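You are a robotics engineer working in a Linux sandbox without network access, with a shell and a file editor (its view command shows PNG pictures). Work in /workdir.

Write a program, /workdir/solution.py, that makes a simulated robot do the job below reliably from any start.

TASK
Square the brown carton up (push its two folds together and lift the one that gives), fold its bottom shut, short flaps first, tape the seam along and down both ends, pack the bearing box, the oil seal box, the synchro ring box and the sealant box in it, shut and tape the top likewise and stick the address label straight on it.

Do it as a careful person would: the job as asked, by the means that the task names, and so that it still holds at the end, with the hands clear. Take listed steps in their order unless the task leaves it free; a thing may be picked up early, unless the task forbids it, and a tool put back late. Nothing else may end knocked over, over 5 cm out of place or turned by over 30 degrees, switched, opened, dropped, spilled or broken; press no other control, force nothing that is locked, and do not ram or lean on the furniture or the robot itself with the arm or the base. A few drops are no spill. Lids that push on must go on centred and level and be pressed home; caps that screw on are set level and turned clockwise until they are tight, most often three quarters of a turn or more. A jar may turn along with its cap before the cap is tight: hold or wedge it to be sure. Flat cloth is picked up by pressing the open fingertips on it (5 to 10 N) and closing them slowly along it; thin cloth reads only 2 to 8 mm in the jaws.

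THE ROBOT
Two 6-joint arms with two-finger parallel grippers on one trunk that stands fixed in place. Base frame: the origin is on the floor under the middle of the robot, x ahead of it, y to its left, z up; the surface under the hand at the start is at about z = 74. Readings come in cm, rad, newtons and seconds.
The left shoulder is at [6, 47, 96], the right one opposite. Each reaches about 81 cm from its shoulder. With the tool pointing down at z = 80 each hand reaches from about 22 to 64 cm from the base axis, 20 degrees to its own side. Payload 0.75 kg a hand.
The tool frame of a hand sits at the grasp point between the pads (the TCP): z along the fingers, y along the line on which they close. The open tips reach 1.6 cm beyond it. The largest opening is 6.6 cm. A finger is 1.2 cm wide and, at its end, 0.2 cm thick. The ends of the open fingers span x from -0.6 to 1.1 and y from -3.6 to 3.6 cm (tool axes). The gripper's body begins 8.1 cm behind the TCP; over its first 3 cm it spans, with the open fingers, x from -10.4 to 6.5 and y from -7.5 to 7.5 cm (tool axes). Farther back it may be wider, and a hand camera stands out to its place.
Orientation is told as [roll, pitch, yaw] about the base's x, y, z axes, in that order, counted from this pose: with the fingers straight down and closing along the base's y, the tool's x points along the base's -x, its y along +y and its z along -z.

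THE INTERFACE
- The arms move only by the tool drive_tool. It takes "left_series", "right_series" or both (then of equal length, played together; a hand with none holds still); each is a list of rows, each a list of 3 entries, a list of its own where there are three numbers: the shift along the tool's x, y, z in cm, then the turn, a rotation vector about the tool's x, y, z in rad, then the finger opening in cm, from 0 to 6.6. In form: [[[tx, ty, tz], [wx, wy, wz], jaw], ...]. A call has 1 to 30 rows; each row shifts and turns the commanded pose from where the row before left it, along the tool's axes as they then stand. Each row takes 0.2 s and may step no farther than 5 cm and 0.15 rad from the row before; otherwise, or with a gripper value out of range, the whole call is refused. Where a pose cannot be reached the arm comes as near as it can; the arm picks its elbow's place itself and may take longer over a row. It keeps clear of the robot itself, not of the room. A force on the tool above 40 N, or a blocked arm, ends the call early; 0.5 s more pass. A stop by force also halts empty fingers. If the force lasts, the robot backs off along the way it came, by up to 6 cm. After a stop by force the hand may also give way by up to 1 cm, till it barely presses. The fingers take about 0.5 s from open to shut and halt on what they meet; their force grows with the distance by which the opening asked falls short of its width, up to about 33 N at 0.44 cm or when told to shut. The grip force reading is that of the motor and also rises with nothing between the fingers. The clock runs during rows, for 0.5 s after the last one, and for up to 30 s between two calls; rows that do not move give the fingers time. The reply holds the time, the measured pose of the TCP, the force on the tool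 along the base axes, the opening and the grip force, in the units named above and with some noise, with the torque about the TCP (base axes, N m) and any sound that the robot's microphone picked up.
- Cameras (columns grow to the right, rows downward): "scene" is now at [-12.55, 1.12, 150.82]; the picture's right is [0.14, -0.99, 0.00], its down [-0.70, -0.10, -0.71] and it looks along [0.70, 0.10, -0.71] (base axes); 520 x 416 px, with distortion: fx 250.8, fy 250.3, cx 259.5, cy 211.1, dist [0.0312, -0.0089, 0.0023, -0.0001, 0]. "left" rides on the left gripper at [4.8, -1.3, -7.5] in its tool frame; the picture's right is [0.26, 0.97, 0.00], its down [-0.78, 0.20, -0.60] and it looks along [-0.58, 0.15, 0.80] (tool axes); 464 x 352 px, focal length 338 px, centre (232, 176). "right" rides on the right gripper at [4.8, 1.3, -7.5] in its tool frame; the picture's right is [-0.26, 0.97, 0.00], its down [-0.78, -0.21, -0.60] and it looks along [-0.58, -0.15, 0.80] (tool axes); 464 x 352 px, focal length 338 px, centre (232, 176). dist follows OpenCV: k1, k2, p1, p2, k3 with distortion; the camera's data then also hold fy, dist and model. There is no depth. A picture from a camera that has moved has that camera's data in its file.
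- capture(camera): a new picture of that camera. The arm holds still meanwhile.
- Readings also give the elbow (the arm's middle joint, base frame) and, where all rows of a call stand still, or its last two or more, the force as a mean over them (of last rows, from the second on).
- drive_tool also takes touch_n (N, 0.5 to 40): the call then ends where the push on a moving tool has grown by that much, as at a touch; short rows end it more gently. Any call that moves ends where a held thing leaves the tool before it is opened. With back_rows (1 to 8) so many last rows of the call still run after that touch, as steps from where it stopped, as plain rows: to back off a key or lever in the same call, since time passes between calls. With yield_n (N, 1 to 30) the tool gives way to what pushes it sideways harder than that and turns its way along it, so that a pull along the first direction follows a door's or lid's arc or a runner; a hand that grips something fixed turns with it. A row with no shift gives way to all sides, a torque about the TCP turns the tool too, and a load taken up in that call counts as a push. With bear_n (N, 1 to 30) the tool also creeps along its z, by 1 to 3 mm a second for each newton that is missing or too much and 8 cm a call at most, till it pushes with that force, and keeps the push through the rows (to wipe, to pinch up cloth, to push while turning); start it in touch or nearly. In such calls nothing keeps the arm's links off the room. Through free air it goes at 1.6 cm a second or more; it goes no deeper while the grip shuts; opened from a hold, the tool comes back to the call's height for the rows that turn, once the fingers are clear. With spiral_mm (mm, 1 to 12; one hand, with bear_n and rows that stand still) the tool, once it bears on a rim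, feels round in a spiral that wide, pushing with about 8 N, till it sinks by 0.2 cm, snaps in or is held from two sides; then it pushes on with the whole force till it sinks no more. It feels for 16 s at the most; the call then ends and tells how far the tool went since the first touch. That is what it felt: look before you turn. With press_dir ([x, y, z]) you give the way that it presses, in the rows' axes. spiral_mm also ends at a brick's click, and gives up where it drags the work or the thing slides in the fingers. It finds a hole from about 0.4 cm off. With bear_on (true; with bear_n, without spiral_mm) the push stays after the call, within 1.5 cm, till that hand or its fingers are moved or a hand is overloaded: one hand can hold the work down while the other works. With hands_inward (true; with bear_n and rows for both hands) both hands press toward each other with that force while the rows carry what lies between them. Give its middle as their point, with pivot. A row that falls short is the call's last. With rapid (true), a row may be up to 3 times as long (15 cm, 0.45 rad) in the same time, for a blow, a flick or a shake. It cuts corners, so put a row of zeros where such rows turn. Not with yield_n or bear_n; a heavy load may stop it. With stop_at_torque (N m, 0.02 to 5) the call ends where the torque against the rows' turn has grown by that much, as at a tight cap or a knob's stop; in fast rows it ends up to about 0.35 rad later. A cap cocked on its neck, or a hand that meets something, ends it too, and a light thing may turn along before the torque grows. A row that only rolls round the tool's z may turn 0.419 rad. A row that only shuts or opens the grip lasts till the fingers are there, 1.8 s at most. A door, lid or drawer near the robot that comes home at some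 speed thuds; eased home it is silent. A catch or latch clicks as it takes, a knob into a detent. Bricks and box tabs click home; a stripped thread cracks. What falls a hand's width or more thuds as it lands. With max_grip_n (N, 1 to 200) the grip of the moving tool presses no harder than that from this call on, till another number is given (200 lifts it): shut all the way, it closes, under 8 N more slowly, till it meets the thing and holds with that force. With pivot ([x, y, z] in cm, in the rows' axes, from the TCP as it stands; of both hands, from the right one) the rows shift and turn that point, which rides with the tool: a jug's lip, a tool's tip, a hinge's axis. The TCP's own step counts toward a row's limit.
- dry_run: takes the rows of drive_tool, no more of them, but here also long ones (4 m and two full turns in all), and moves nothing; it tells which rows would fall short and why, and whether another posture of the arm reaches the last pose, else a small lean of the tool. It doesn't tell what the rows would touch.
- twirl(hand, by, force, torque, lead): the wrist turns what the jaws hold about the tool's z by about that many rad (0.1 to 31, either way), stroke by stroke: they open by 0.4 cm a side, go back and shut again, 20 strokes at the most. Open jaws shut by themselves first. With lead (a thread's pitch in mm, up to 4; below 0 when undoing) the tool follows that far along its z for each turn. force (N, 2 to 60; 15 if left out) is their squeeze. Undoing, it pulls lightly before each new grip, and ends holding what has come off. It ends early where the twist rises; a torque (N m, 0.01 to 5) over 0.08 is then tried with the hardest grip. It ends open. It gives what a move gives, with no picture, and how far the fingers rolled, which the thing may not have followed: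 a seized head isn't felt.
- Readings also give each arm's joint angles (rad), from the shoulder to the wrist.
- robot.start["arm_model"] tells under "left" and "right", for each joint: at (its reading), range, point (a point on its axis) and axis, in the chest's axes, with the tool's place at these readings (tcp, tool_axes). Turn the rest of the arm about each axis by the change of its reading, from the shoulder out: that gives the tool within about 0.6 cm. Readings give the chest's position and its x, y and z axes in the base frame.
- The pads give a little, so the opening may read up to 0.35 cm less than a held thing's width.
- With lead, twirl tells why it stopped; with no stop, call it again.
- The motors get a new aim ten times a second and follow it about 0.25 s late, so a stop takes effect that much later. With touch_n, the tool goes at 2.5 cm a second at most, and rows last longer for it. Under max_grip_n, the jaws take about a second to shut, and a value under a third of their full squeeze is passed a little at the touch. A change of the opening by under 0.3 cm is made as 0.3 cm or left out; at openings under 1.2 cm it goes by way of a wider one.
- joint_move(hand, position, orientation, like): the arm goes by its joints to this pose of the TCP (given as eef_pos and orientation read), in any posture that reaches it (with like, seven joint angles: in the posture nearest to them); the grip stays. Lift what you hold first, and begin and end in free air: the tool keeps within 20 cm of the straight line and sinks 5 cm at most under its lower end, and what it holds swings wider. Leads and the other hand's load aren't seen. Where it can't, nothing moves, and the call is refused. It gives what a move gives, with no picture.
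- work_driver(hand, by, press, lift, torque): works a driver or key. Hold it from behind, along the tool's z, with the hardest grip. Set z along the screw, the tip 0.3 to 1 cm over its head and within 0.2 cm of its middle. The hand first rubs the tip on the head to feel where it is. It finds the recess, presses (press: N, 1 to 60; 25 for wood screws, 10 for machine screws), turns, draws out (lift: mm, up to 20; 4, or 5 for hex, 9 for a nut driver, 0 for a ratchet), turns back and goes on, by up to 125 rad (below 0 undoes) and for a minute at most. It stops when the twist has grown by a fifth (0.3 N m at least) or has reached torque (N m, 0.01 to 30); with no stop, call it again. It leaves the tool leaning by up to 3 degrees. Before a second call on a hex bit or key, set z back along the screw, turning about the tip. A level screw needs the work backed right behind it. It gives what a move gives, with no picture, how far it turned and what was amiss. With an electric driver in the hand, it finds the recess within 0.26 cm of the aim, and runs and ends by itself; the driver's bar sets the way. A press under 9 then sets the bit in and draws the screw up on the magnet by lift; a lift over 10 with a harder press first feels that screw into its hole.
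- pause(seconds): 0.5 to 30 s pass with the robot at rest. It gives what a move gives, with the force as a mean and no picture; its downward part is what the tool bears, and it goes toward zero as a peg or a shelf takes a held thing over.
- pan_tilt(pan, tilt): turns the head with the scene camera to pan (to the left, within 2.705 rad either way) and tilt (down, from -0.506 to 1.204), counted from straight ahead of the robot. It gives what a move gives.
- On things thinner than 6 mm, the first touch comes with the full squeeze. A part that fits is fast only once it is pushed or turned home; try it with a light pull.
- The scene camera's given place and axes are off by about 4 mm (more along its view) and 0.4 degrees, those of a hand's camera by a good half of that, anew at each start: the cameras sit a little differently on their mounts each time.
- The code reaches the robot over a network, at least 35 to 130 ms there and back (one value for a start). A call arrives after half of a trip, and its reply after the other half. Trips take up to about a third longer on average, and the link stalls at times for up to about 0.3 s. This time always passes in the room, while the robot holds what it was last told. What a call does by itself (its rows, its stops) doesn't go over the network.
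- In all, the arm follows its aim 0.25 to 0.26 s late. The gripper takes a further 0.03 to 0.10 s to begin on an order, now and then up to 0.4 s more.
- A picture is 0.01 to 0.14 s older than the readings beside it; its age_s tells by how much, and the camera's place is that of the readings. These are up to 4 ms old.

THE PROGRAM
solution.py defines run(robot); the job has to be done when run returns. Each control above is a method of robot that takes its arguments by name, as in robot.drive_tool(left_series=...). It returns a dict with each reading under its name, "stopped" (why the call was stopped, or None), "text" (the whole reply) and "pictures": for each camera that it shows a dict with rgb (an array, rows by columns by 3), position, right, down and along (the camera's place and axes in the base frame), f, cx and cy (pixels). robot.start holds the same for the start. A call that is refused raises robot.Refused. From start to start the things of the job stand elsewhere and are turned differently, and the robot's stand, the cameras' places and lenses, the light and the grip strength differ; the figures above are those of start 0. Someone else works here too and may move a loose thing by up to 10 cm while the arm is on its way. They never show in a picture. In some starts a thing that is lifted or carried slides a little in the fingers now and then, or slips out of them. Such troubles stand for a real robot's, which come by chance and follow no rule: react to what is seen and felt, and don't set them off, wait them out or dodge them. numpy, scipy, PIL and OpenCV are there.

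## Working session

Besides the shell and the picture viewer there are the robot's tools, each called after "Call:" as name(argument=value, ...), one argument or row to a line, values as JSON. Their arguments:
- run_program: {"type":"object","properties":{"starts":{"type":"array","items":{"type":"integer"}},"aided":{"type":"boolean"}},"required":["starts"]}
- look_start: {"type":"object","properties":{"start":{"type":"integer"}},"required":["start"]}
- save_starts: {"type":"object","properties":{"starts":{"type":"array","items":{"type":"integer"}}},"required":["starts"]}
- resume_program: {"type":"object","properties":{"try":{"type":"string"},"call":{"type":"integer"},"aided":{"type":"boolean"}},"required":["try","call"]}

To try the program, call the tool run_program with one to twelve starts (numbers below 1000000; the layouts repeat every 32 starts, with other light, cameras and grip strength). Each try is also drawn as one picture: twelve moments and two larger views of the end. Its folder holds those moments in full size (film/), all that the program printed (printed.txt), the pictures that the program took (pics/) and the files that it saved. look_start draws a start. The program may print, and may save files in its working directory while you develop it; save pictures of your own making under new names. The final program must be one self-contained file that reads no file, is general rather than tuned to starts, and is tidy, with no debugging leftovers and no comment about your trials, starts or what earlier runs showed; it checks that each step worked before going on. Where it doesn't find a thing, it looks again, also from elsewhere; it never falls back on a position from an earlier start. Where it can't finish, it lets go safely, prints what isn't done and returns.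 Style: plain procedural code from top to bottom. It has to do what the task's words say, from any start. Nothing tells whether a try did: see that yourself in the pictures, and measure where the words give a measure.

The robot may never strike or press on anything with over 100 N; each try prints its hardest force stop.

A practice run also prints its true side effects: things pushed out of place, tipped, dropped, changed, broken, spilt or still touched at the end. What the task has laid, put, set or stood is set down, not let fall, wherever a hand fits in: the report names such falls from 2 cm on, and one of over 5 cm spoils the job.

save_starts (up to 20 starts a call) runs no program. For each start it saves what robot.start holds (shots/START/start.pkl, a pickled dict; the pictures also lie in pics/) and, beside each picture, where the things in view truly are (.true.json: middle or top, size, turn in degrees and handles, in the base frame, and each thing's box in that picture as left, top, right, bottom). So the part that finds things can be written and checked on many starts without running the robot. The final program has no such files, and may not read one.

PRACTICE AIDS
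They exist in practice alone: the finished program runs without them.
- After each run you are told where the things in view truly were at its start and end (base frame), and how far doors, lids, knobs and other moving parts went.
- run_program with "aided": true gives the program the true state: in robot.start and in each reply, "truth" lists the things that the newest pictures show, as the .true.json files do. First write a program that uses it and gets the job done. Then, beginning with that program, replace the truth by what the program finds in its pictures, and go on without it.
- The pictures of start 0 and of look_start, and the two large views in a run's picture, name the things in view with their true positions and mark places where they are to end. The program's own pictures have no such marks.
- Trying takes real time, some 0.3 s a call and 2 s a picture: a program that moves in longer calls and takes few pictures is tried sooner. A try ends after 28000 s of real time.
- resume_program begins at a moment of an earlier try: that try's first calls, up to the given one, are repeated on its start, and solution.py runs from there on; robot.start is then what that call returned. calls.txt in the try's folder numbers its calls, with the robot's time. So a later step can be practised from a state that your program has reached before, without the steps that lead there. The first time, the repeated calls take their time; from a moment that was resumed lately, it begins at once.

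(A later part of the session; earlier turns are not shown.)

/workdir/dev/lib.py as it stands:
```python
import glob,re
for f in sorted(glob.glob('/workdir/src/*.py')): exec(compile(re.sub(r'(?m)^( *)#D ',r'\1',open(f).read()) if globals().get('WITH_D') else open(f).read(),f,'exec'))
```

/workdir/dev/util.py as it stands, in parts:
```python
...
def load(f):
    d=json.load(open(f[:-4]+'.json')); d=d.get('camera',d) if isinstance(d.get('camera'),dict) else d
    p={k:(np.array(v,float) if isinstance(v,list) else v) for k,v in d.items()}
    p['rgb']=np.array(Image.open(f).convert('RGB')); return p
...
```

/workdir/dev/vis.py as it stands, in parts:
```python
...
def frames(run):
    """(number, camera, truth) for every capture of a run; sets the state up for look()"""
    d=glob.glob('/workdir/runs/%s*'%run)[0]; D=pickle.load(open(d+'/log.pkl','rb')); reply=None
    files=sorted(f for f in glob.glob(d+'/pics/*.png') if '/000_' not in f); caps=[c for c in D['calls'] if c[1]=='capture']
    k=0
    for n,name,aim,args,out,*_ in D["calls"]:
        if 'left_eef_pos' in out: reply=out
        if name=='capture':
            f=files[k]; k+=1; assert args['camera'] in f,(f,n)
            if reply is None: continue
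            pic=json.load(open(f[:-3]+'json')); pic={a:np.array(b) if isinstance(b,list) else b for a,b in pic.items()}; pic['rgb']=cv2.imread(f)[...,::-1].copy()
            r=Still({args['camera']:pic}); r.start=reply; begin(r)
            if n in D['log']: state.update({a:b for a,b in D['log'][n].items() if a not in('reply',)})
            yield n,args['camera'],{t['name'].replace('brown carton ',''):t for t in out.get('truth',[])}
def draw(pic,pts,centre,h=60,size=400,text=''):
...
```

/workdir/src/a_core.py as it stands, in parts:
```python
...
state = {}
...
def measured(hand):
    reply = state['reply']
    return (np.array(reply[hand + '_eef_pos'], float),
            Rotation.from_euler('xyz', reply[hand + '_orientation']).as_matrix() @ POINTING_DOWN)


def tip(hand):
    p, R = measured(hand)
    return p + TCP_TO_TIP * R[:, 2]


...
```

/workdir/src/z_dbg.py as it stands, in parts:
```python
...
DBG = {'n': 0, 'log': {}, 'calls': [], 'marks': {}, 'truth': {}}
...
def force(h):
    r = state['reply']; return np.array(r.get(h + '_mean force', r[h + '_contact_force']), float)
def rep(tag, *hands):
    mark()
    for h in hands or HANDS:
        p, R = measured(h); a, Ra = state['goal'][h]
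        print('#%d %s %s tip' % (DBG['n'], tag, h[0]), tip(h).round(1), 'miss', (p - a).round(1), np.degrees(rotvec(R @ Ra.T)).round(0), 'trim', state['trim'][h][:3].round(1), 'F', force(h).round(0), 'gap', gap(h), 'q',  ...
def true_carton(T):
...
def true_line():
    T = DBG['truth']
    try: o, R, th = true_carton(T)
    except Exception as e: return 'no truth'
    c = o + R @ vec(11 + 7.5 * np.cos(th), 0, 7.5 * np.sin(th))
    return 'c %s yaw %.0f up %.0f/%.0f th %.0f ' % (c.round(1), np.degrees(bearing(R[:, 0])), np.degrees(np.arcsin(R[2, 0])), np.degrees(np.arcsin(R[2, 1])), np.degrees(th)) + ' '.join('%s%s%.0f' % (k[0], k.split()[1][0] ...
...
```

```bash
cd /workdir; cat src/c_open.py
```

```text
# ---------------------------------------------------------------- squaring the carton up
# The tube lies on a long wall. A is the fold at its left end, u points from A along that wall, and the
# short walls stand at the wall angle; the other fold, C, is the upper right corner.

HOOK = 5.0
NEIGHBOURS = ('board', 'feeder', 'gun', 'handle')


def tube_pose(aside=0.0):
    """A point of fold A, so far aside from its middle; also u and the wall angle."""
    carton = state['carton']
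    u, angle = heading(carton['yaw']), np.radians(carton['walls'])
    return carton['place'] - (LENGTH + WIDTH * np.cos(angle)) / 2 * u + aside * np.cross(UP, u), u, angle


def tube_corner(A, u, angle):
    return A + (LENGTH + WIDTH * np.cos(angle)) * u + (CARD + WIDTH * np.sin(angle)) * UP


def expect_tube(shift, degrees):
    A, u, _ = tube_pose()
    expect_carton(place=level(A + tube_corner(A, u, np.radians(degrees))) / 2 + shift * u + TABLE * UP, walls=degrees)


def backstop(point, u, tilt=0.33):
    """The left hand, shut, with the front edge of its tips over a point; it leans aside where its reach needs that."""
    poses = [tip_at(point - 0.6 * u, turn(u, lean) @ tilted(u, tilt + lean / 5), 0.0) for lean in np.arange(0, 0.5, 0.05)]
    return next((pose for pose in poses if slack('left', *pose[:2]) > 0.05), poses[-1])


def hook(point, u, tilt=0.3, finger=1):
    """The right hand, open along the tube, with its outer (1) or inner (-1) fingertip at a point."""
    R = frame(-UP * np.cos(tilt) - u * np.sin(tilt), -u)
    return tip_at(point + finger * HOOK / 2 * R[:, 1], R, HOOK)


def best_room():
    """The shift of the flat carton, and the line to push along, that leave both hands most room at the folds.
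    The right arm pushes hard enough only close to its shoulder."""
    A, u, _ = tube_pose()
    v, span = np.cross(UP, u), LENGTH + WIDTH
    shifts = np.array([(x, y, 0) for x in np.arange(-14, 12.1, 0.5) for y in np.arange(-14, 14.1, 0.5)])
    rim = shifts[:, None] + [A + a * span * u + b * 12.6 * v for a in np.linspace(0, 1, 9) for b in np.linspace(-1, 1, 7)]
    from_shoulder = lambda hand, points: np.linalg.norm(level(points - SHOULDER[hand]), axis=1)
    ways = []
    for aside in (0.0, -3.5, 3.5):
        fold = A + shifts + aside * v
        room = np.min([plan_distance(rim, *NEIGHBOURS).min(1) + 0.5, rim[..., 0].min(1) - 18.5, 70 - rim[..., 0].max(1),
                       rim[..., 0].mean(1) - 35, 59.5 - from_shoulder('left', fold - 7 * u - 4 * v),
                       0.4 * (47 - from_shoulder('right', fold + span * u)),
                       plan_distance(fold - 2 * u, *NEIGHBOURS), plan_distance(fold + (span + 5) * u, 'gun', 'handle')], 0)
        merit = np.minimum(room, 2.0) - 0.03 * np.linalg.norm(shifts, axis=1) - 0.5 * shifts.any(1) - 0.03 * abs(aside)
        ways.append((merit.max(), aside, merit.argmax()))
    #D print('room', [(round(w[0], 1), w[1], shifts[w[2]][:2]) for w in ways])
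    return shifts[max(ways)[2]], max(ways)[1]


def make_room():
    """Slide the flat carton, with the right fingertips on it, to where it is best opened; returns the line to push along."""
    for _ in range(3):
        shift, aside = best_room()
        if np.linalg.norm(shift) < 1.1:
            break
        A, u, _ = tube_pose()
        p, R = tip_at(A + 18.5 * u + 1.2 * UP, frame(-UP, -u))
        p, R = max(((p, turn(UP, angle) @ R) for angle in (0, np.pi / 2, -np.pi / 2)), key=lambda pose: slack('right', *pose))
        travel('right', (p + 6 * UP, R, HOOK))
        p = p + feel_table('right', (p, R)) * UP
        move(4, right=(p + shift * (1 + 1.2 / np.linalg.norm(shift)) - 0.8 * UP, R))
        #D brief('dragged by %s' % shift, 'right'); rep('', 'right')
        restart('right', measured('right'))
        move(right=shifted('right', 8 * UP))
        expect_carton(place=state['carton']['place'] + shift)
        see_carton(HANDS)
    return aside


def hook_tip():
    return tip('right') - HOOK / 2 * measured('right')[1][:, 1]


def squeeze(A, C, u, height, tilt):
    """Push the folds together, with the edge of each fingertip as high as its crease, and lift the right fold.
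    Tells whether the walls have parted, which brings the folds closer."""
    move(6, left=backstop(A - 0.35 * UP, u, tilt))
    up = height + 0.3
    for _ in range(6):
        move(5, right=[hook(C + out * u + up * UP, u) for out in (2.2, -0.9)])
        miss = (hook_tip() - C)[2] - height
        #D print('   touch', ((hook_tip() - C) @ u).round(2), ((hook_tip() - C)[2]).round(2))
        if abs(miss) < 0.09:
            break
        up -= 0.85 * miss
    spans = []
    for lift, push in ((0.0, 3.5), (1.0, 5.0), (2.5, 5.0), (4.5, 5.0), (7.8, 4.5)):
        pose = hook(C + ((hook_tip() - C) @ u - push) * u + (up + lift) * UP, u)
        if move(3, right=pose):
            move(3, right=pose)
        spans.append(np.linalg.norm(hook_tip() - tip('left')))
        #D brief('  lift %.1f span %.2f' % (lift, spans[-1]))
        if spans[0] < LENGTH + WIDTH - 2 or spans[0] - spans[-1] > 1 + 0.3 * lift:
            return False
    return spans[1] - spans[-1] > 0.5


def pry(A, u, aside):
    """Squeeze the flat carton at one height after another, till it opens."""
    table = TABLE + feel_table('right', hook(level(tube_corner(*tube_pose(aside))) + TABLE * UP + 1.5 * u, u))
    for height, tilt in ((0.85, 0.33), (0.75, 0.4), (0.97, 0.33), (0.8, 0.26), (0.65, 0.48)):
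        C = level(tube_corner(*tube_pose(aside))) + table * UP
        if squeeze(A, C, u, height, tilt):
            return
        move(6, right=[hook(C - 2.5 * u + 1.6 * UP, u), hook(C + 2 * u + 2.0 * UP, u)])
        see_carton()
    raise Again('the folds do not part')


def raise_tube(A, u, degrees):
    """Swing the walls on past upright, the left hand backing fold A and shoving the tube clear of the board."""
    shove = max(s for s in np.arange(0, 13.0) if s == 0 or slack('left', *backstop(A + (s + 2.4) * u, u, 0.5)[:2]) > 0.03)
    #D print('shove', shove)
    for least, push, share in ((42, 3, 0), (55, 1.5, 0), (58, 1, 0.5), (64, 0.5, 1), (77, 0.5, 1), (90, 0.5, 1), (102, 0.5, 1)):
        angle, fold = np.radians(max(least, degrees)), A + shove * share * u
        high = least > 50
        on_wall = fold + 2.5 * high * (np.cos(angle) * u + np.sin(angle) * UP) + 0.6 * u
        poses = dict(left=backstop(on_wall, u, np.interp(least, (42, 55, 77), (0.33, 0.55, 0.85))),
                     right=hook(tube_corner(level(fold) + TABLE * UP, u, angle) - push * u - 0.6 * UP, u))
        if move(6, **poses):
            move(4, **poses)
        correct('right', [u], 0.5)
        correct('left', [] if high else [UP], 0.5)
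        #D brief('raise %.0f' % least, *HANDS)
    expect_tube((tip('left') - tube_pose()[0]) @ u + 1.2, 105)
    see_carton(walls=(2, 135))
    need(state['carton']['walls'] > 90, 'the carton does not rise')


def crease_tube(aside):
    """Press the tube over to its stop, so that it springs back square."""
    A, u, angle = tube_pose(aside)
    on_top = lambda a, depth, tilt=-0.12: hook(tube_corner(A, u, a) - (HOOK + 0.3) * u + (CARD - depth) * UP, u, tilt, -1)
    move(4, right=on_top(angle + 0.1, 0.8, 0.15))
    #D brief('pressed', *HANDS)
    move(8, left=[shifted('left', up * UP - back * u) for up, back in ((3.5, 4), (15, 16), (24, 24))])
    move(6, right=[on_top(a, 0.8) for a in np.linspace(angle + 0.1, np.radians(130), 4)[1:]])
    for degrees in (133, 136, 139, 142):
        height = tip('right')[2]
        stopped = move(6, right=on_top(np.radians(degrees), 0.8))
        #D brief('over %d' % degrees, 'right')
        if stopped or height - tip('right')[2] < 0.2 and degrees > 133:
            break
    move(6, right=[on_top(a, d) for a, d in zip(np.radians([130, 120, 110, 100, 92]), (0.6, 0.5, 0.3, 0, -0.5))])
    move(8, right=shifted('right', 7 * UP))
    #D brief('free')
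    expect_tube(3.0, 86)


def square_up():
    see_carton(HANDS, walls=(2, 110))
    flat = state['carton']['walls'] < 12
    aside = make_room() if flat else 0.0
    A, u, angle = tube_pose(aside)
    C = tube_corner(A, u, angle)
    travel('left', backstop(A - 0.9 * u + 6 * UP, u))
    travel('right', hook(C + 1.5 * u + 5 * UP, u))
    confirm_carton()
    A = A - 0.6 * u + feel_table('left', backstop(A - 0.9 * u, u)) * UP
    if flat:
        pry(A, u, aside)
    else:
        steer('right', [hook(C + 1.5 * u - depth * UP, u) for depth in (0.0, 0.8)])
    raise_tube(A + (tip('left') - A) @ u * u + 0.6 * u, u, np.degrees(angle))
    crease_tube(aside)
    see_carton(HANDS, walls=(2, 110))
    need(state['carton']['walls'] > 70, 'the carton springs back')
```

```bash
cd /workdir; cat > /tmp/j2.py <<'E'
import pickle,sys,numpy as np
exec(open('/workdir/dev/vis.py').read())
d=pickle.load(open('/workdir/runs/%s/log.pkl'%sys.argv[1],'rb'))
hands=[{'l':'left','r':'right'}[c] for c in (sys.argv[4] if len(sys.argv)>4 else 'lr')]
for c in d['calls']:
    if int(sys.argv[2])<=c[0]<=int(sys.argv[3]) and 'truth' in c[4]:
        o=c[4]; DBG['truth']={t['name'].replace('brown carton ',''):t for t in o['truth']}
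        if 'left_eef_pos' not in o: continue
        state['reply']=o
        s=' '.join('| %s %s lag %s F %s'%(h[0].upper(),tip(h).round(1),(measured(h)[0]-c[2][h][0]).round(1),np.round(o[h+'_contact_force']).astype(int)) for h in hands)
        print(' '.join(('%d %s %s'%(c[0],true_line().replace(' up 0/-90','').replace(' up -0/-90',''),s)).split()).replace('[ ','[').replace(' ]',']'))
E
python3 /tmp/j2.py 091_start1 150 158 l; python3 /tmp/j2.py 091_start0 151 156 l; python3 /tmp/j2.py 091_start4 70 79 r;  python3 /tmp/j2.py 091_start5 22 32
```

```text
150 c [41.4 -12. 86.6] yaw 178 th 90 fB36 fT2 lB86 rB85 | L [37.1 -11.5 101.1] lag [-0.1 0. -1.] F [2 -2 3]
151 c [41.4 -12. 86.6] yaw 178 th 90 fB36 fT2 lB86 rB85 | L [37.1 -11.5 101.1] lag [-0.1 0. -1.1] F [1 -1 2]
153 c [41.4 -12. 86.6] yaw 178 th 90 fB36 fT2 lB86 rB85 | L [37.1 -11.5 100.] lag [-0.1 0. -0.7] F [2 -1 3]
154 c [41.4 -12. 86.6] yaw 178 th 90 fB36 fT2 lB86 rB85 | L [37.1 -11.6 99.5] lag [-0.2 0. -0.6] F [1 0 2]
155 c [41.4 -12. 86.6] yaw 178 th 90 fB36 fT2 lB86 rB85 | L [37.1 -11.6 99.5] lag [-0.1 0. -0.7] F [0 -1 3]
156 c [41.4 -12. 86.6] yaw 178 th 90 fB36 fT2 lB86 rB85 | L [37.1 -11.6 99.5] lag [-0.1 0. -0.7] F [1 0 3]
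157 c [41.4 -10.4 86.6] yaw 178 up 0/-89 th 90 bT-3 fB65 lB88 rB88 | L [37.2 -12.3 95.7] lag [-0.1 0.1 0.1] F [-2 2 7]
158 c [42.3 -10.8 86.8] yaw 180 up 1/-89 th 90 bB75 fB90 fT10 lB90 rB90 | L [38.1 -11.4 93.4] lag [0.8 0.9 -2.1] F [0 5 -2]
151 c [40.4 -9.9 86.6] yaw -179 th 87 fB42 fT2 lB88 rB83 | L [36.1 -9.8 99.5] lag [-0.1 -0.1 -1.2] F [4 -4 2]
152 c [40.4 -9.9 86.6] yaw -179 th 87 fB42 fT2 lB88 rB83 | L [36.3 -9.7 99.1] lag [-0.1 -0.1 -1.5] F [5 -6 0]
153 c [40.4 -9.9 86.6] yaw -179 th 87 fB42 fT2 lB88 rB83 | L [36.3 -9.7 99.1] lag [-0.1 -0.1 -1.5] F [5 -4 1]
154 c [40.4 -9.9 86.6] yaw -179 th 87 fB42 fT2 lB88 rB83 | L [36.3 -9.7 99.1] lag [-0.1 -0.1 -1.5] F [5 -6 0]
155 c [40.4 -9.3 86.6] yaw -179 th 87 fB57 fT6 lB89 rB86 | L [36.4 -10.3 96.5] lag [0. 0.1 0.2] F [-1 1 5]
156 c [40.4 -8.9 86.6] yaw 180 th 90 bB90 fB60 fT11 lB90 rB90 | L [36.3 -10.3 96.1] lag [-0. 0.1 -0.2] F [0 1 4]
70 c [45.6 -22.4 81.8] yaw -60 up -0/0 th 80 bB-4 | R [38.8 -28.7 89.8] lag [0.4 -0.4 0.6] F [-4 -5 12]
71 c [38.3 -17.3 86.8] yaw -130 up -0/-89 th 85 bB-2 | R [43.7 -23.8 96.3] lag [-0.2 0.2 -1.2] F [13 10 4]
72 c [41.4 -14.3 86.9] yaw -168 up -1/-89 th 82 bB2 | R [41. -22.1 96.5] lag [1.8 -3.8 -1.] F [-10 -23 -2]
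73 c [41.9 -12.6 86.8] yaw -165 up -0/-89 th 65 bB6 fT2 | R [39.9 -19.9 96.3] lag [2.2 -4.3 -1.] F [-10 -24 0]
74 c [42.8 -9.5 86.8] yaw -169 up 0/-88 th 34 bB-2 fT3 | R [36.9 -15.2 96.4] lag [-0.1 -0.6 -0.4] F [-3 -4 9]
75 c [42.7 -9.4 86.7] yaw -169 up -0/-88 th 32 bB-2 fT3 | R [36.6 -15. 96.3] lag [-0.4 -0.4 -0.] F [1 -1 15]
76 c [42.6 -9.4 86.7] yaw -169 up -0/-89 th 31 fT4 lT-2 | R [36.5 -15. 96.1] lag [-0.6 -0.4 0.3] F [-2 -4 18]
77 c [42.6 -9.4 86.6] yaw -169 th 31 fT5 lT-2 | R [36.4 -15. 96.] lag [-0.6 -0.4 0.7] F [-4 -7 22]
78 c [39.8 -9.1 86.7] yaw -144 up 0/-89 th 34 bB2 | R [37.3 -15. 94.9] lag [0.2 -0.4 -0.4] F [2 -1 3]
79 c [42.6 -12.7 87.7] yaw -152 up 0/-77 th 54 | R [37.4 -14.9 101.8] lag [0.3 -0.3 -0.5] F [-10 -9 -5]
22 c [37.9 -19.6 74.6] yaw -105 up 0/0 th 2 | L [43.4 -0.5 74.2] lag [-0.3 0.4 -0.4] F [-8 8 10] | R [33.4 -36.6 75.5] lag [-0.2 -0.1 -0.1] F [-1 -1 3]
23 c [37.9 -19.6 74.6] yaw -105 up 0/0 th 2 | L [43.4 -0.5 74.2] lag [-0.3 0.4 -0.4] F [-9 9 10] | R [33.4 -36.6 75.1] lag [-0.2 -0. -0.1] F [0 -1 4]
24 c [37.9 -19.6 74.6] yaw -105 up 0/0 th 2 | L [43.5 -0.5 74.2] lag [-0.3 0.4 -0.4] F [-7 8 9] | R [33.5 -36.6 74.9] lag [-0.1 -0. 0.2] F [-7 -5 26]
25 c [37.9 -19.6 74.6] yaw -105 up 0/0 th 2 | L [43.4 -0.5 74.2] lag [-0.3 0.4 -0.4] F [-4 3 1] | R [33.5 -36.7 74.9] lag [-0.1 -0.1 0.8] F [-1 0 4]
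26 c [37.9 -19.6 74.6] yaw -105 up 0/0 th 2 | L [43.8 -0.9 75.] lag [0.1 -0. 0.4] F [-12 12 2] | R [33.5 -36.6 74.9] lag [0. 0. 0.] F [-2 0 5]
27 c [37.9 -19.6 74.6] yaw -105 up 0/0 th 2 | L [43.8 -1.1 74.6] lag [0.1 0.1 -0.1] F [7 -7 -1] | R [33.5 -36.6 74.9] lag [0. 0. 0.] F [-3 -1 4]
28 c [38.1 -18.9 74.6] yaw -105 up 0/-0 th 2 | L [43.9 -1.1 74.6] lag [0.2 0.2 -0.1] F [6 -5 0] | R [33.9 -34.8 76.1] lag [-0.1 -0.5 0.] F [-5 -4 2]
29 c [38.1 -18.9 74.6] yaw -105 up 0/-0 th 2 | L [44. -1. 74.6] lag [0.3 0.2 -0.1] F [-3 4 1] | R [33.8 -34.7 75.7] lag [-0.2 -0.4 -0.1] F [-7 -5 5]
30 c [39.2 -17.3 74.6] yaw -106 up 0/-0 th 2 | L [45.4 0.2 74.7] lag [1.7 1.4 -0.] F [1 5 3] | R [34.6 -32.8 75.7] lag [-0.2 -1.5 -0.1] F [-8 -14 7]
31 c [40.7 -15.2 74.8] yaw -108 up 0/-0 th 2 | L [47.4 2. 74.7] lag [3.7 3.2 0.] F [4 11 4] | R [35.4 -30.4 76.1] lag [-0.3 -2.4 -0.7] F [-11 -17 3]
32 c [41.7 -13.8 75.4] yaw -109 up 2/0 th 2 | L [48.7 3.3 74.7] lag [5. 4.5 0.] F [6 13 5] | R [36.1 -28.6 77.1] lag [-0.3 -3.1 -1.2] F [-13 -21 1]
```

```bash
cd /workdir; wc -l src/*.py; cat src/a_core.py
```

```text
  408 src/a_core.py
  353 src/b_see.py
  181 src/b_things.py
  177 src/c_open.py
  273 src/d_flaps.py
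  234 src/e_tape.py
  138 src/f_pack.py
  112 src/g_label.py
   62 src/h_job.py
  109 src/z_dbg.py
 2047 total
"""Erect, tape, pack, close and label a carton with a two-armed robot. Lengths in cm, angles in rad."""
import cv2
import numpy as np
from scipy import ndimage, optimize
from scipy.spatial.transform import Rotation

TABLE = 74.0
UP = np.array([0.0, 0.0, 1.0])
HANDS = ('left', 'right')
SIDE = {'left': 1, 'right': -1}

# The arms
SHOULDER = {'left': np.array([6.0, 47.0, 96.0]), 'right': np.array([6.0, -47.0, 96.0])}
UPPER_ARM, FOREARM, WRIST_TO_TCP, ELBOW_KINK = 30.59, 30.0, 20.0, 0.196
TCP_TO_TIP = 1.6
OPEN = 6.6
POINTING_DOWN = np.diag([-1.0, 1.0, -1.0])
# Balls that cover a hand, in tool axes: x, y, z, radius
HAND_BALLS = np.array([[0, s * y, z, r] for s in (-1, 1) for y, z, r in
                       ((0.3, 0.6, 1.0), (3.3, 0.6, 1.0), (1.5, -2, 1.6), (4.0, -2, 1.6), (2, -5.5, 2.3),
                        (4.8, -5.5, 2.3), (2, -10.3, 3.0), (5.4, -10.3, 3.0))]
                      + [[-8, 0, -11, 3.0], [-4.5, 0, -13.5, 3.0], [4.8, 0, -9, 2.2], [0, 0, -15, 3.8], [0, 0, -20, 3.8]])
# Edges of the left arm's foot on the robot's base, as x, y of both ends
BASE_TOP, BASE_COLOUR = 83.3, np.array([1.0, 1.0, 1.04])
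ARM_FOOT = np.array([[2.5, 37.25, 9.5, 37.25], [10.75, 37.55, 15.35, 42.15], [1.5, 37.8, -2.1, 41.4],
                     [3.7, 41.25, 8.3, 41.25], [9.2, 41.5, 12.2, 44.5], [3.1, 41.8, 0.9, 44.0]])

# The carton, measured between its creases
LENGTH, WIDTH, HEIGHT, FLAP, CARD = 22.0, 15.0, 10.1, 7.5, 0.35

state = {}


class Failed(Exception):
    """A step can't be done; the message says which."""


class Again(Failed):
    """A step has not worked, but may when it is begun anew."""


def need(condition, trouble):
    if not condition:
        raise Again(trouble)


# ---------------------------------------------------------------- geometry

def vec(*values):
    return np.array(values, float)


def unit(v):
    return np.asarray(v, float) / np.linalg.norm(v)


def level(v):
    return np.asarray(v, float) * (1, 1, 0)


def heading(angle):
    return vec(np.cos(angle), np.sin(angle), 0)


def bearing(v):
    return np.arctan2(v[1], v[0])


def wrap(angle, period=2 * np.pi):
    return (angle + period / 2) % period - period / 2


def turn(axis, angle):
    return Rotation.from_rotvec(unit(axis) * angle).as_matrix()


def rotvec(R):
    return Rotation.from_matrix(R).as_rotvec()


def frame(z, y):
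    z = unit(z)
    y = unit(y - z * (y @ z))
    return np.stack([np.cross(y, z), y, z], 1)


def tilted(toward, tilt, roll=0.0):
    """Tool axes with the fingers tilted from straight down toward a level direction, closing level at roll 0."""
    return frame(-UP * np.cos(tilt) + toward * np.sin(tilt), np.cross(UP, toward)) @ turn(UP, roll)


def tip_at(point, R, *jaw):
    """The pose that has the middle of the fingertips at a point."""
    return (np.asarray(point, float) - TCP_TO_TIP * R[:, 2], R) + jaw


# ---------------------------------------------------------------- kinematics

def joints_for(hand, p, R, flip=False):
    """Waist, shoulder, elbow and three wrist angles for a pose."""
    wrist = p - WRIST_TO_TCP * R[:, 2] - SHOULDER[hand]
    bend = np.arccos(np.clip((wrist @ wrist - UPPER_ARM ** 2 - FOREARM ** 2) / (2 * UPPER_ARM * FOREARM), -1, 1))
    lean = (np.arctan2(np.hypot(*wrist[:2]), wrist[2])
            - np.arctan2(FOREARM * np.sin(bend), UPPER_ARM + FOREARM * np.cos(bend)))
    M = (turn(UP, bearing(wrist)) @ turn((0, 1, 0), lean + bend)).T @ R
    twist, pitch, roll = np.arctan2(M[1, 2], M[0, 2]), np.arccos(np.clip(M[2, 2], -1, 1)), np.arctan2(M[2, 1], -M[2, 0])
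    if flip:
        twist, pitch, roll = wrap(twist + np.pi), -pitch, wrap(roll + np.pi)
    return vec(bearing(wrist), lean - ELBOW_KINK, bend + ELBOW_KINK, twist, pitch, roll)


def slack(hand, p, R, flip=False):
    """How far a pose is inside the joint ranges; below 0 it is out of reach."""
    q = joints_for(hand, p, R, flip)
    return min(1.2 - q[1], q[2] - 0.55, 3.0 - q[2], 3.05 - abs(q[3]), 2.15 - q[4], q[4] + 1.8, 3.05 - abs(q[5]))


def comfort(hand, poses, flip=False):
    """How far a series of poses keeps from the joints' limits, and from making a joint jump."""
    q = np.array([joints_for(hand, *pose[:2], flip) for pose in poses])
    return min(min(slack(hand, *pose[:2], flip) for pose in poses), 0.3 * (1.3 - np.abs(np.diff(q, axis=0)).max()))


def arm_at(hand, q):
    """TCP, tool axes and the forearm's direction for rows of joint angles."""
    q = np.atleast_2d(q)
    upper = Rotation.from_euler('ZY', np.stack([q[:, 0], q[:, 1] + ELBOW_KINK], 1)).as_matrix()
    fore = Rotation.from_euler('ZY', np.stack([q[:, 0], q[:, 1] + q[:, 2]], 1)).as_matrix()
    R = fore @ Rotation.from_euler('ZYZ', q[:, 3:]).as_matrix()
    p = SHOULDER[hand] + UPPER_ARM * upper[:, :, 2] + FOREARM * fore[:, :, 2] + WRIST_TO_TCP * R[:, :, 2]
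    return p, R, fore[:, :, 2]


def arm_balls(hand, q):
    """Centres (rows by balls by 3) and radii of balls that cover the hand and forearm."""
    p, R, fore = arm_at(hand, q)
    centres = p[:, None] + np.einsum('nij,kj->nki', R, HAND_BALLS[:, :3])
    forearm = centres[:, -1:] - fore[:, None] * vec(6, 12, 18, 24, 30)[:, None]
    return np.concatenate([centres, forearm], 1), np.r_[HAND_BALLS[:, 3], [3.6] * 5]


def plan_distance(points, *names):
    """How far points are from the nearest of some obstacles, seen from above."""
    return np.min([np.linalg.norm(np.maximum(np.abs(level(points - middle) @ axes) - np.asarray(size) / 2, 0), axis=-1)
                   for middle, axes, size in map(state['obstacles'].get, names)], 0)


def clearance(hand, q):
    """For rows of joint angles, the least distance to the furniture, the things and the other arm."""
    centres, radii = arm_balls(hand, q)
    nearest = np.full(len(centres), 99.0)
    for middle, axes, size in state['obstacles'].values():
        outside = np.abs((centres - middle) @ axes) - np.asarray(size) / 2
        distance = np.linalg.norm(np.maximum(outside, 0), axis=2) + np.minimum(outside.max(2), 0)
        nearest = np.minimum(nearest, (distance - radii).min(1))
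    others, other_radii = arm_balls(other(hand), joints(other(hand)))
    between = np.linalg.norm(centres[:, :, None] - others[0], axis=3) - radii[:, None] - other_radii
    return np.minimum(nearest, between.min((1, 2)))


# ---------------------------------------------------------------- readings

def other(hand):
    return 'left' if hand == 'right' else 'right'


def measured(hand):
    reply = state['reply']
    return (np.array(reply[hand + '_eef_pos'], float),
            Rotation.from_euler('xyz', reply[hand + '_orientation']).as_matrix() @ POINTING_DOWN)


def tip(hand):
    p, R = measured(hand)
    return p + TCP_TO_TIP * R[:, 2]


def gap(hand):
    return state['reply'][hand + '_finger_gap']


def joints(hand):
    q = state['reply'][hand + '_joint angles']
    sign = -SIDE[hand]
    return vec(sign * q[0], q[1], q[3], sign * q[4], q[5], sign * q[6])


# ---------------------------------------------------------------- motion
# For each hand, 'goal' is the pose wanted, 'trim' the shift and turn added to it against sag and
# friction, and 'aim' the pose that the robot was last told.

def begin(robot):
    state.update(robot=robot, reply=robot.start, goal={}, aim={}, trim={}, heard='', jaw={h: OPEN for h in HANDS})
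    state.update({'camera error': np.zeros(6), 'white balance': {camera: 1.0 for camera in HANDS + ('scene',)}})
    state['obstacles'] = {'table': (vec(60, 0, TABLE - 10), np.eye(3), (200, 300, 20)),
                          'robot base': (vec(-2.2, 0, 73.3), np.eye(3), (40, 120, 20)),
                          'leaflet and wall': (vec(92, 0, 90), np.eye(3), (40, 300, 32))}
    for hand in HANDS:
        restart(hand, measured(hand))


def restart(hand, pose):
    state['goal'][hand] = state['aim'][hand] = pose
    state['trim'][hand] = np.zeros(6)


def drive(paths, **options):
    """Play rows of (position, axes, opening) for one hand or both; returns why the robot stopped, if it did."""
    for first in range(0, max(map(len, paths.values())), 30):
        series = {}
        for hand, path in paths.items():
            rows = []
            for p1, R1, jaw in path[first:first + 30]:
                p, R = state['aim'][hand]
                rows.append([(R.T @ (p1 - p)).tolist(), rotvec(R.T @ R1).tolist(), float(jaw)])
                state['aim'][hand] = (p1, R1)
            series[hand + '_series'] = rows
        reply = state['reply'] = state['robot'].drive_tool(**series, **options)
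        state['heard'] += ''.join(line for line in reply['text'].splitlines() if line.startswith('heard'))
        if reply['stopped'] or 'out of reach' in reply['text']:
            for hand in paths:
                restart(hand, measured(hand))
            if reply['stopped']:
                keep_pressing([hand for hand in HANDS if hand not in paths])
            return reply['stopped'] or 'out of reach'
    return None


def keep_pressing(hands):
    """A stop lets both arms go slack; give a hand that had no part in it its push back."""
    for hand in hands:
        (p, R), (p_now, R_now) = state['aim'][hand], measured(hand)
        step = [(R_now.T @ (p - p_now) / 4).tolist(), [0.0] * 3, float(state['jaw'][hand])]
        state['aim'][hand] = (p, R_now)
        state['reply'] = state['robot'].drive_tool(**{hand + '_series': [step] * 4})
        if state['reply']['stopped']:
            for either in HANDS:
                restart(either, measured(either))


def move(speed=12.0, spin=0.6, **arguments):
    """Straight moves: left= and right= take a pose (position, axes[, opening]) or a list of them."""
    routes = {h: arguments.pop(h) for h in HANDS if h in arguments}
    routes = {h: [route] if isinstance(route, tuple) else route for h, route in routes.items()}
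    last = {h: state['aim'][h] for h in routes}
    paths = {h: [] for h in routes}
    for i in range(max(map(len, routes.values()))):
        steps = {}
        for hand, route in routes.items():
            p, R, *jaw = route[min(i, len(route) - 1)]
            state['goal'][hand], trim = (p, R), state['trim'][hand]
            state['jaw'][hand] = jaw[0] if jaw else state['jaw'][hand]
            R = Rotation.from_rotvec(trim[3:]).as_matrix() @ R
            steps[hand] = (p + trim[:3] - last[hand][0], rotvec(last[hand][1].T @ R))
        seconds = max(max(np.linalg.norm(d) / speed, np.linalg.norm(w) / spin) for d, w in steps.values())
        count = max(1, int(np.ceil(seconds / 0.2)))
        for hand, (d, w) in steps.items():
            p, R = last[hand][:2]
            paths[hand] += [(p + d * k / count, R @ Rotation.from_rotvec(w * k / count).as_matrix(), state['jaw'][hand])
                            for k in range(1, count + 1)]
            last[hand] = paths[hand][-1]
    return drive(paths, **arguments)


def correct(hand, pressing=(), gain=0.8):
    """Add what the hand misses its goal by to its trim, except along the directions in which it presses."""
    (p, R), (p_now, R_now) = state['goal'][hand], measured(hand)
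    miss = p - p_now
    for direction in pressing:
        miss = miss - direction * (miss @ direction)
    limit = np.repeat([6.5, 0.15], 3)
    state['trim'][hand] = np.clip(state['trim'][hand] + gain * np.r_[miss, rotvec(R @ R_now.T)], -limit, limit)


def steer(hand, poses, speed=8.0, pressing=()):
    """Go through the poses one call at a time, correcting after each. Joint friction alone can stop a call, so
    a stopped one is tried once more."""
    for pose in poses:
        trim = state['trim'][hand]
        if move(speed, **{hand: pose}):
            state['trim'][hand] = trim
            if move(speed / 2, **{hand: pose}):
                return
        correct(hand, pressing)


def stand_firm(hand):
    """Let a hand that presses on something push back against what moves it aside."""
    if np.linalg.norm(level(measured(hand)[0] - state['goal'][hand][0])) > 0.25:
        correct(hand, [UP], 1.0)
        move(5, **{hand: state['goal'][hand]})


def press_down(hand, depth=4.2):
    """Aim a hand that rests on something so far below where it is, or less far where that is too much."""
    goal, trim = state['goal'][hand], state['trim'][hand].copy()
    for _ in range(5):
        trim[2] = measured(hand)[0][2] - depth - goal[0][2]
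        state['trim'][hand] = trim.copy()
        if move(4, **{hand: goal}):
            depth *= 0.85
        elif measured(hand)[0][2] - state['aim'][hand][0][2] > depth - 0.4:
            break


def bear_down(hand, pose):
    """Keep the push that the hand exerts, and add to it till the hand is down at the pose."""
    state['trim'][hand][:3] = state['aim'][hand][0] - pose[0]
    for _ in range(4):
        move(5, **{hand: pose})
        if measured(hand)[0][2] < pose[0][2] + 0.15:
            break
        correct(hand, gain=1.0)


def shifted(hand, by, *jaw):
    p, R = state['goal'][hand]
    return (p + by, R) + jaw


def set_jaw(hand, opening, **options):
    state['jaw'][hand] = opening
    return drive({hand: [state['aim'][hand] + (opening,)] * 4}, **options)


def joint_move(hand, q):
    """Go to joint angles along a straight line in joint space, in halves where the robot refuses the whole."""
    p, R, _ = arm_at(hand, q)
    sign = -SIDE[hand]
    like = [float(a) for a in (sign * q[0], q[1], 0.0, q[2], sign * q[3], q[4], sign * q[5])]
    try:
        state['reply'] = state['robot'].joint_move(
            hand=hand, position=p[0].tolist(), like=like,
            orientation=Rotation.from_matrix(R[0] @ POINTING_DOWN).as_euler('xyz').tolist())
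    except state['robot'].Refused as refusal:
        if np.abs(q - joints(hand)).max() < 0.4:
            raise Failed('the %s arm has no way on: %s' % (hand, refusal))
        joint_move(hand, (q + joints(hand)) / 2)
        joint_move(hand, q)
        return
    restart(hand, measured(hand) if state['reply']['stopped'] else (p[0], R[0]))
    if state['reply']['stopped']:
        keep_pressing([other(hand)])


def raised(hand, q, lift):
    """Joint angles with the tool higher up, and drawn toward the shoulder as far as that takes."""
    p, R, _ = arm_at(hand, q)
    wrist = p[0] - WRIST_TO_TCP * R[0][:, 2] + lift * UP - SHOULDER[hand]
    wrist[:2] *= min(1.0, np.sqrt(max(57.0 ** 2 - wrist[2] ** 2, 400)) / np.hypot(*wrist[:2]))
    lifted = joints_for(hand, SHOULDER[hand] + wrist + WRIST_TO_TCP * R[0][:, 2], R[0], q[4] < 0)
    if np.abs(lifted[3:] - q[3:]).max() > 1.2 or lifted[4] > 2.1 or np.abs(lifted[3:]).max() > 3.05:
        lifted[3:] = q[3:]
    return lifted


def travel(hand, pose, flip=False):
    """Go from free air to a pose in free air, lifting the way as far as it takes to pass clear of everything."""
    if slack(hand, *pose[:2], flip) < -0.1:
        raise Failed('the %s arm does not reach %s' % (hand, np.round(pose[0])))
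    start, end = joints(hand), joints_for(hand, *pose[:2], flip)
    along = np.linspace(0, 1, 24)[:, None]
    at_start, at_end = clearance(hand, start)[0], clearance(hand, end)[0]
    best = None
    for first, second in sorted(((a, b) for a in range(0, 36, 7) for b in range(0, 36, 7)), key=sum):
        stops = [start] + [raised(hand, q, lift) for q, lift in ((start, first), (end, second)) if lift] + [end]
        q = np.concatenate([a + (b - a) * along for a, b in zip(stops, stops[1:])])
        wanted = np.minimum(4.0, np.minimum(at_start - 0.5 + 6 * np.abs(q - start).max(1),
                                            at_end - 0.5 + 6 * np.abs(q - end).max(1)))
        spare = (clearance(hand, q) - wanted).min()
        if best is None or spare > best[0]:
            best = (spare, stops)
        if spare >= 0:
            break
    for q in best[1][1:]:
        joint_move(hand, q)
    if len(pose) > 2 and pose[2] != state['jaw'][hand]:
        set_jaw(hand, pose[2])


def park(hand):
    """Put a hand up at its own side, out of the way and out of the scene camera's view of the work."""
    place = vec(30, 50 * SIDE[hand], 108)
    if np.linalg.norm(measured(hand)[0] - place) > 5:
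        travel(hand, (place, tilted(heading(0), 0.5)))


def viewing(hand, eye, target):
    """The most comfortable pose that has a hand's camera at one point, looking at another."""
    place, along = vec(4.8, -1.3 * SIDE[hand], -7.5), vec(-0.58, 0.15 * SIDE[hand], 0.8)
    mount = frame(along, vec(0, 1, 0))
    axes = [frame(target - eye, vec(0.6, 0.8, 0)) @ turn(UP, spin) @ mount.T for spin in np.arange(0, 6.2, 0.3)]
    return max(((eye - R @ place, R) for R in axes),
               key=lambda pose: min(slack(hand, *pose), 0.05 * clearance(hand, joints_for(hand, *pose))[0]))


def feel_table(hand, pose, heights=(3.0, 1.5)):
    """Lower a hand to a pose that rests on the table; returns how much higher it reads there than expected."""
    p, R = pose[:2]
    steer(hand, [(p + z * UP, R) for z in heights])
    sunk = []
    for z in np.arange(heights[-1] - 0.7, -3.0, -0.5):
        height = measured(hand)[0][2]
        stopped = move(5, **{hand: (p + z * UP, R)})
        sunk.append(height - measured(hand)[0][2])
        if stopped or sunk[-1] < 0.1 and (max(sunk) > 0.25 or len(sunk) > 2):
            break
    return measured(hand)[0][2] - p[2]
```

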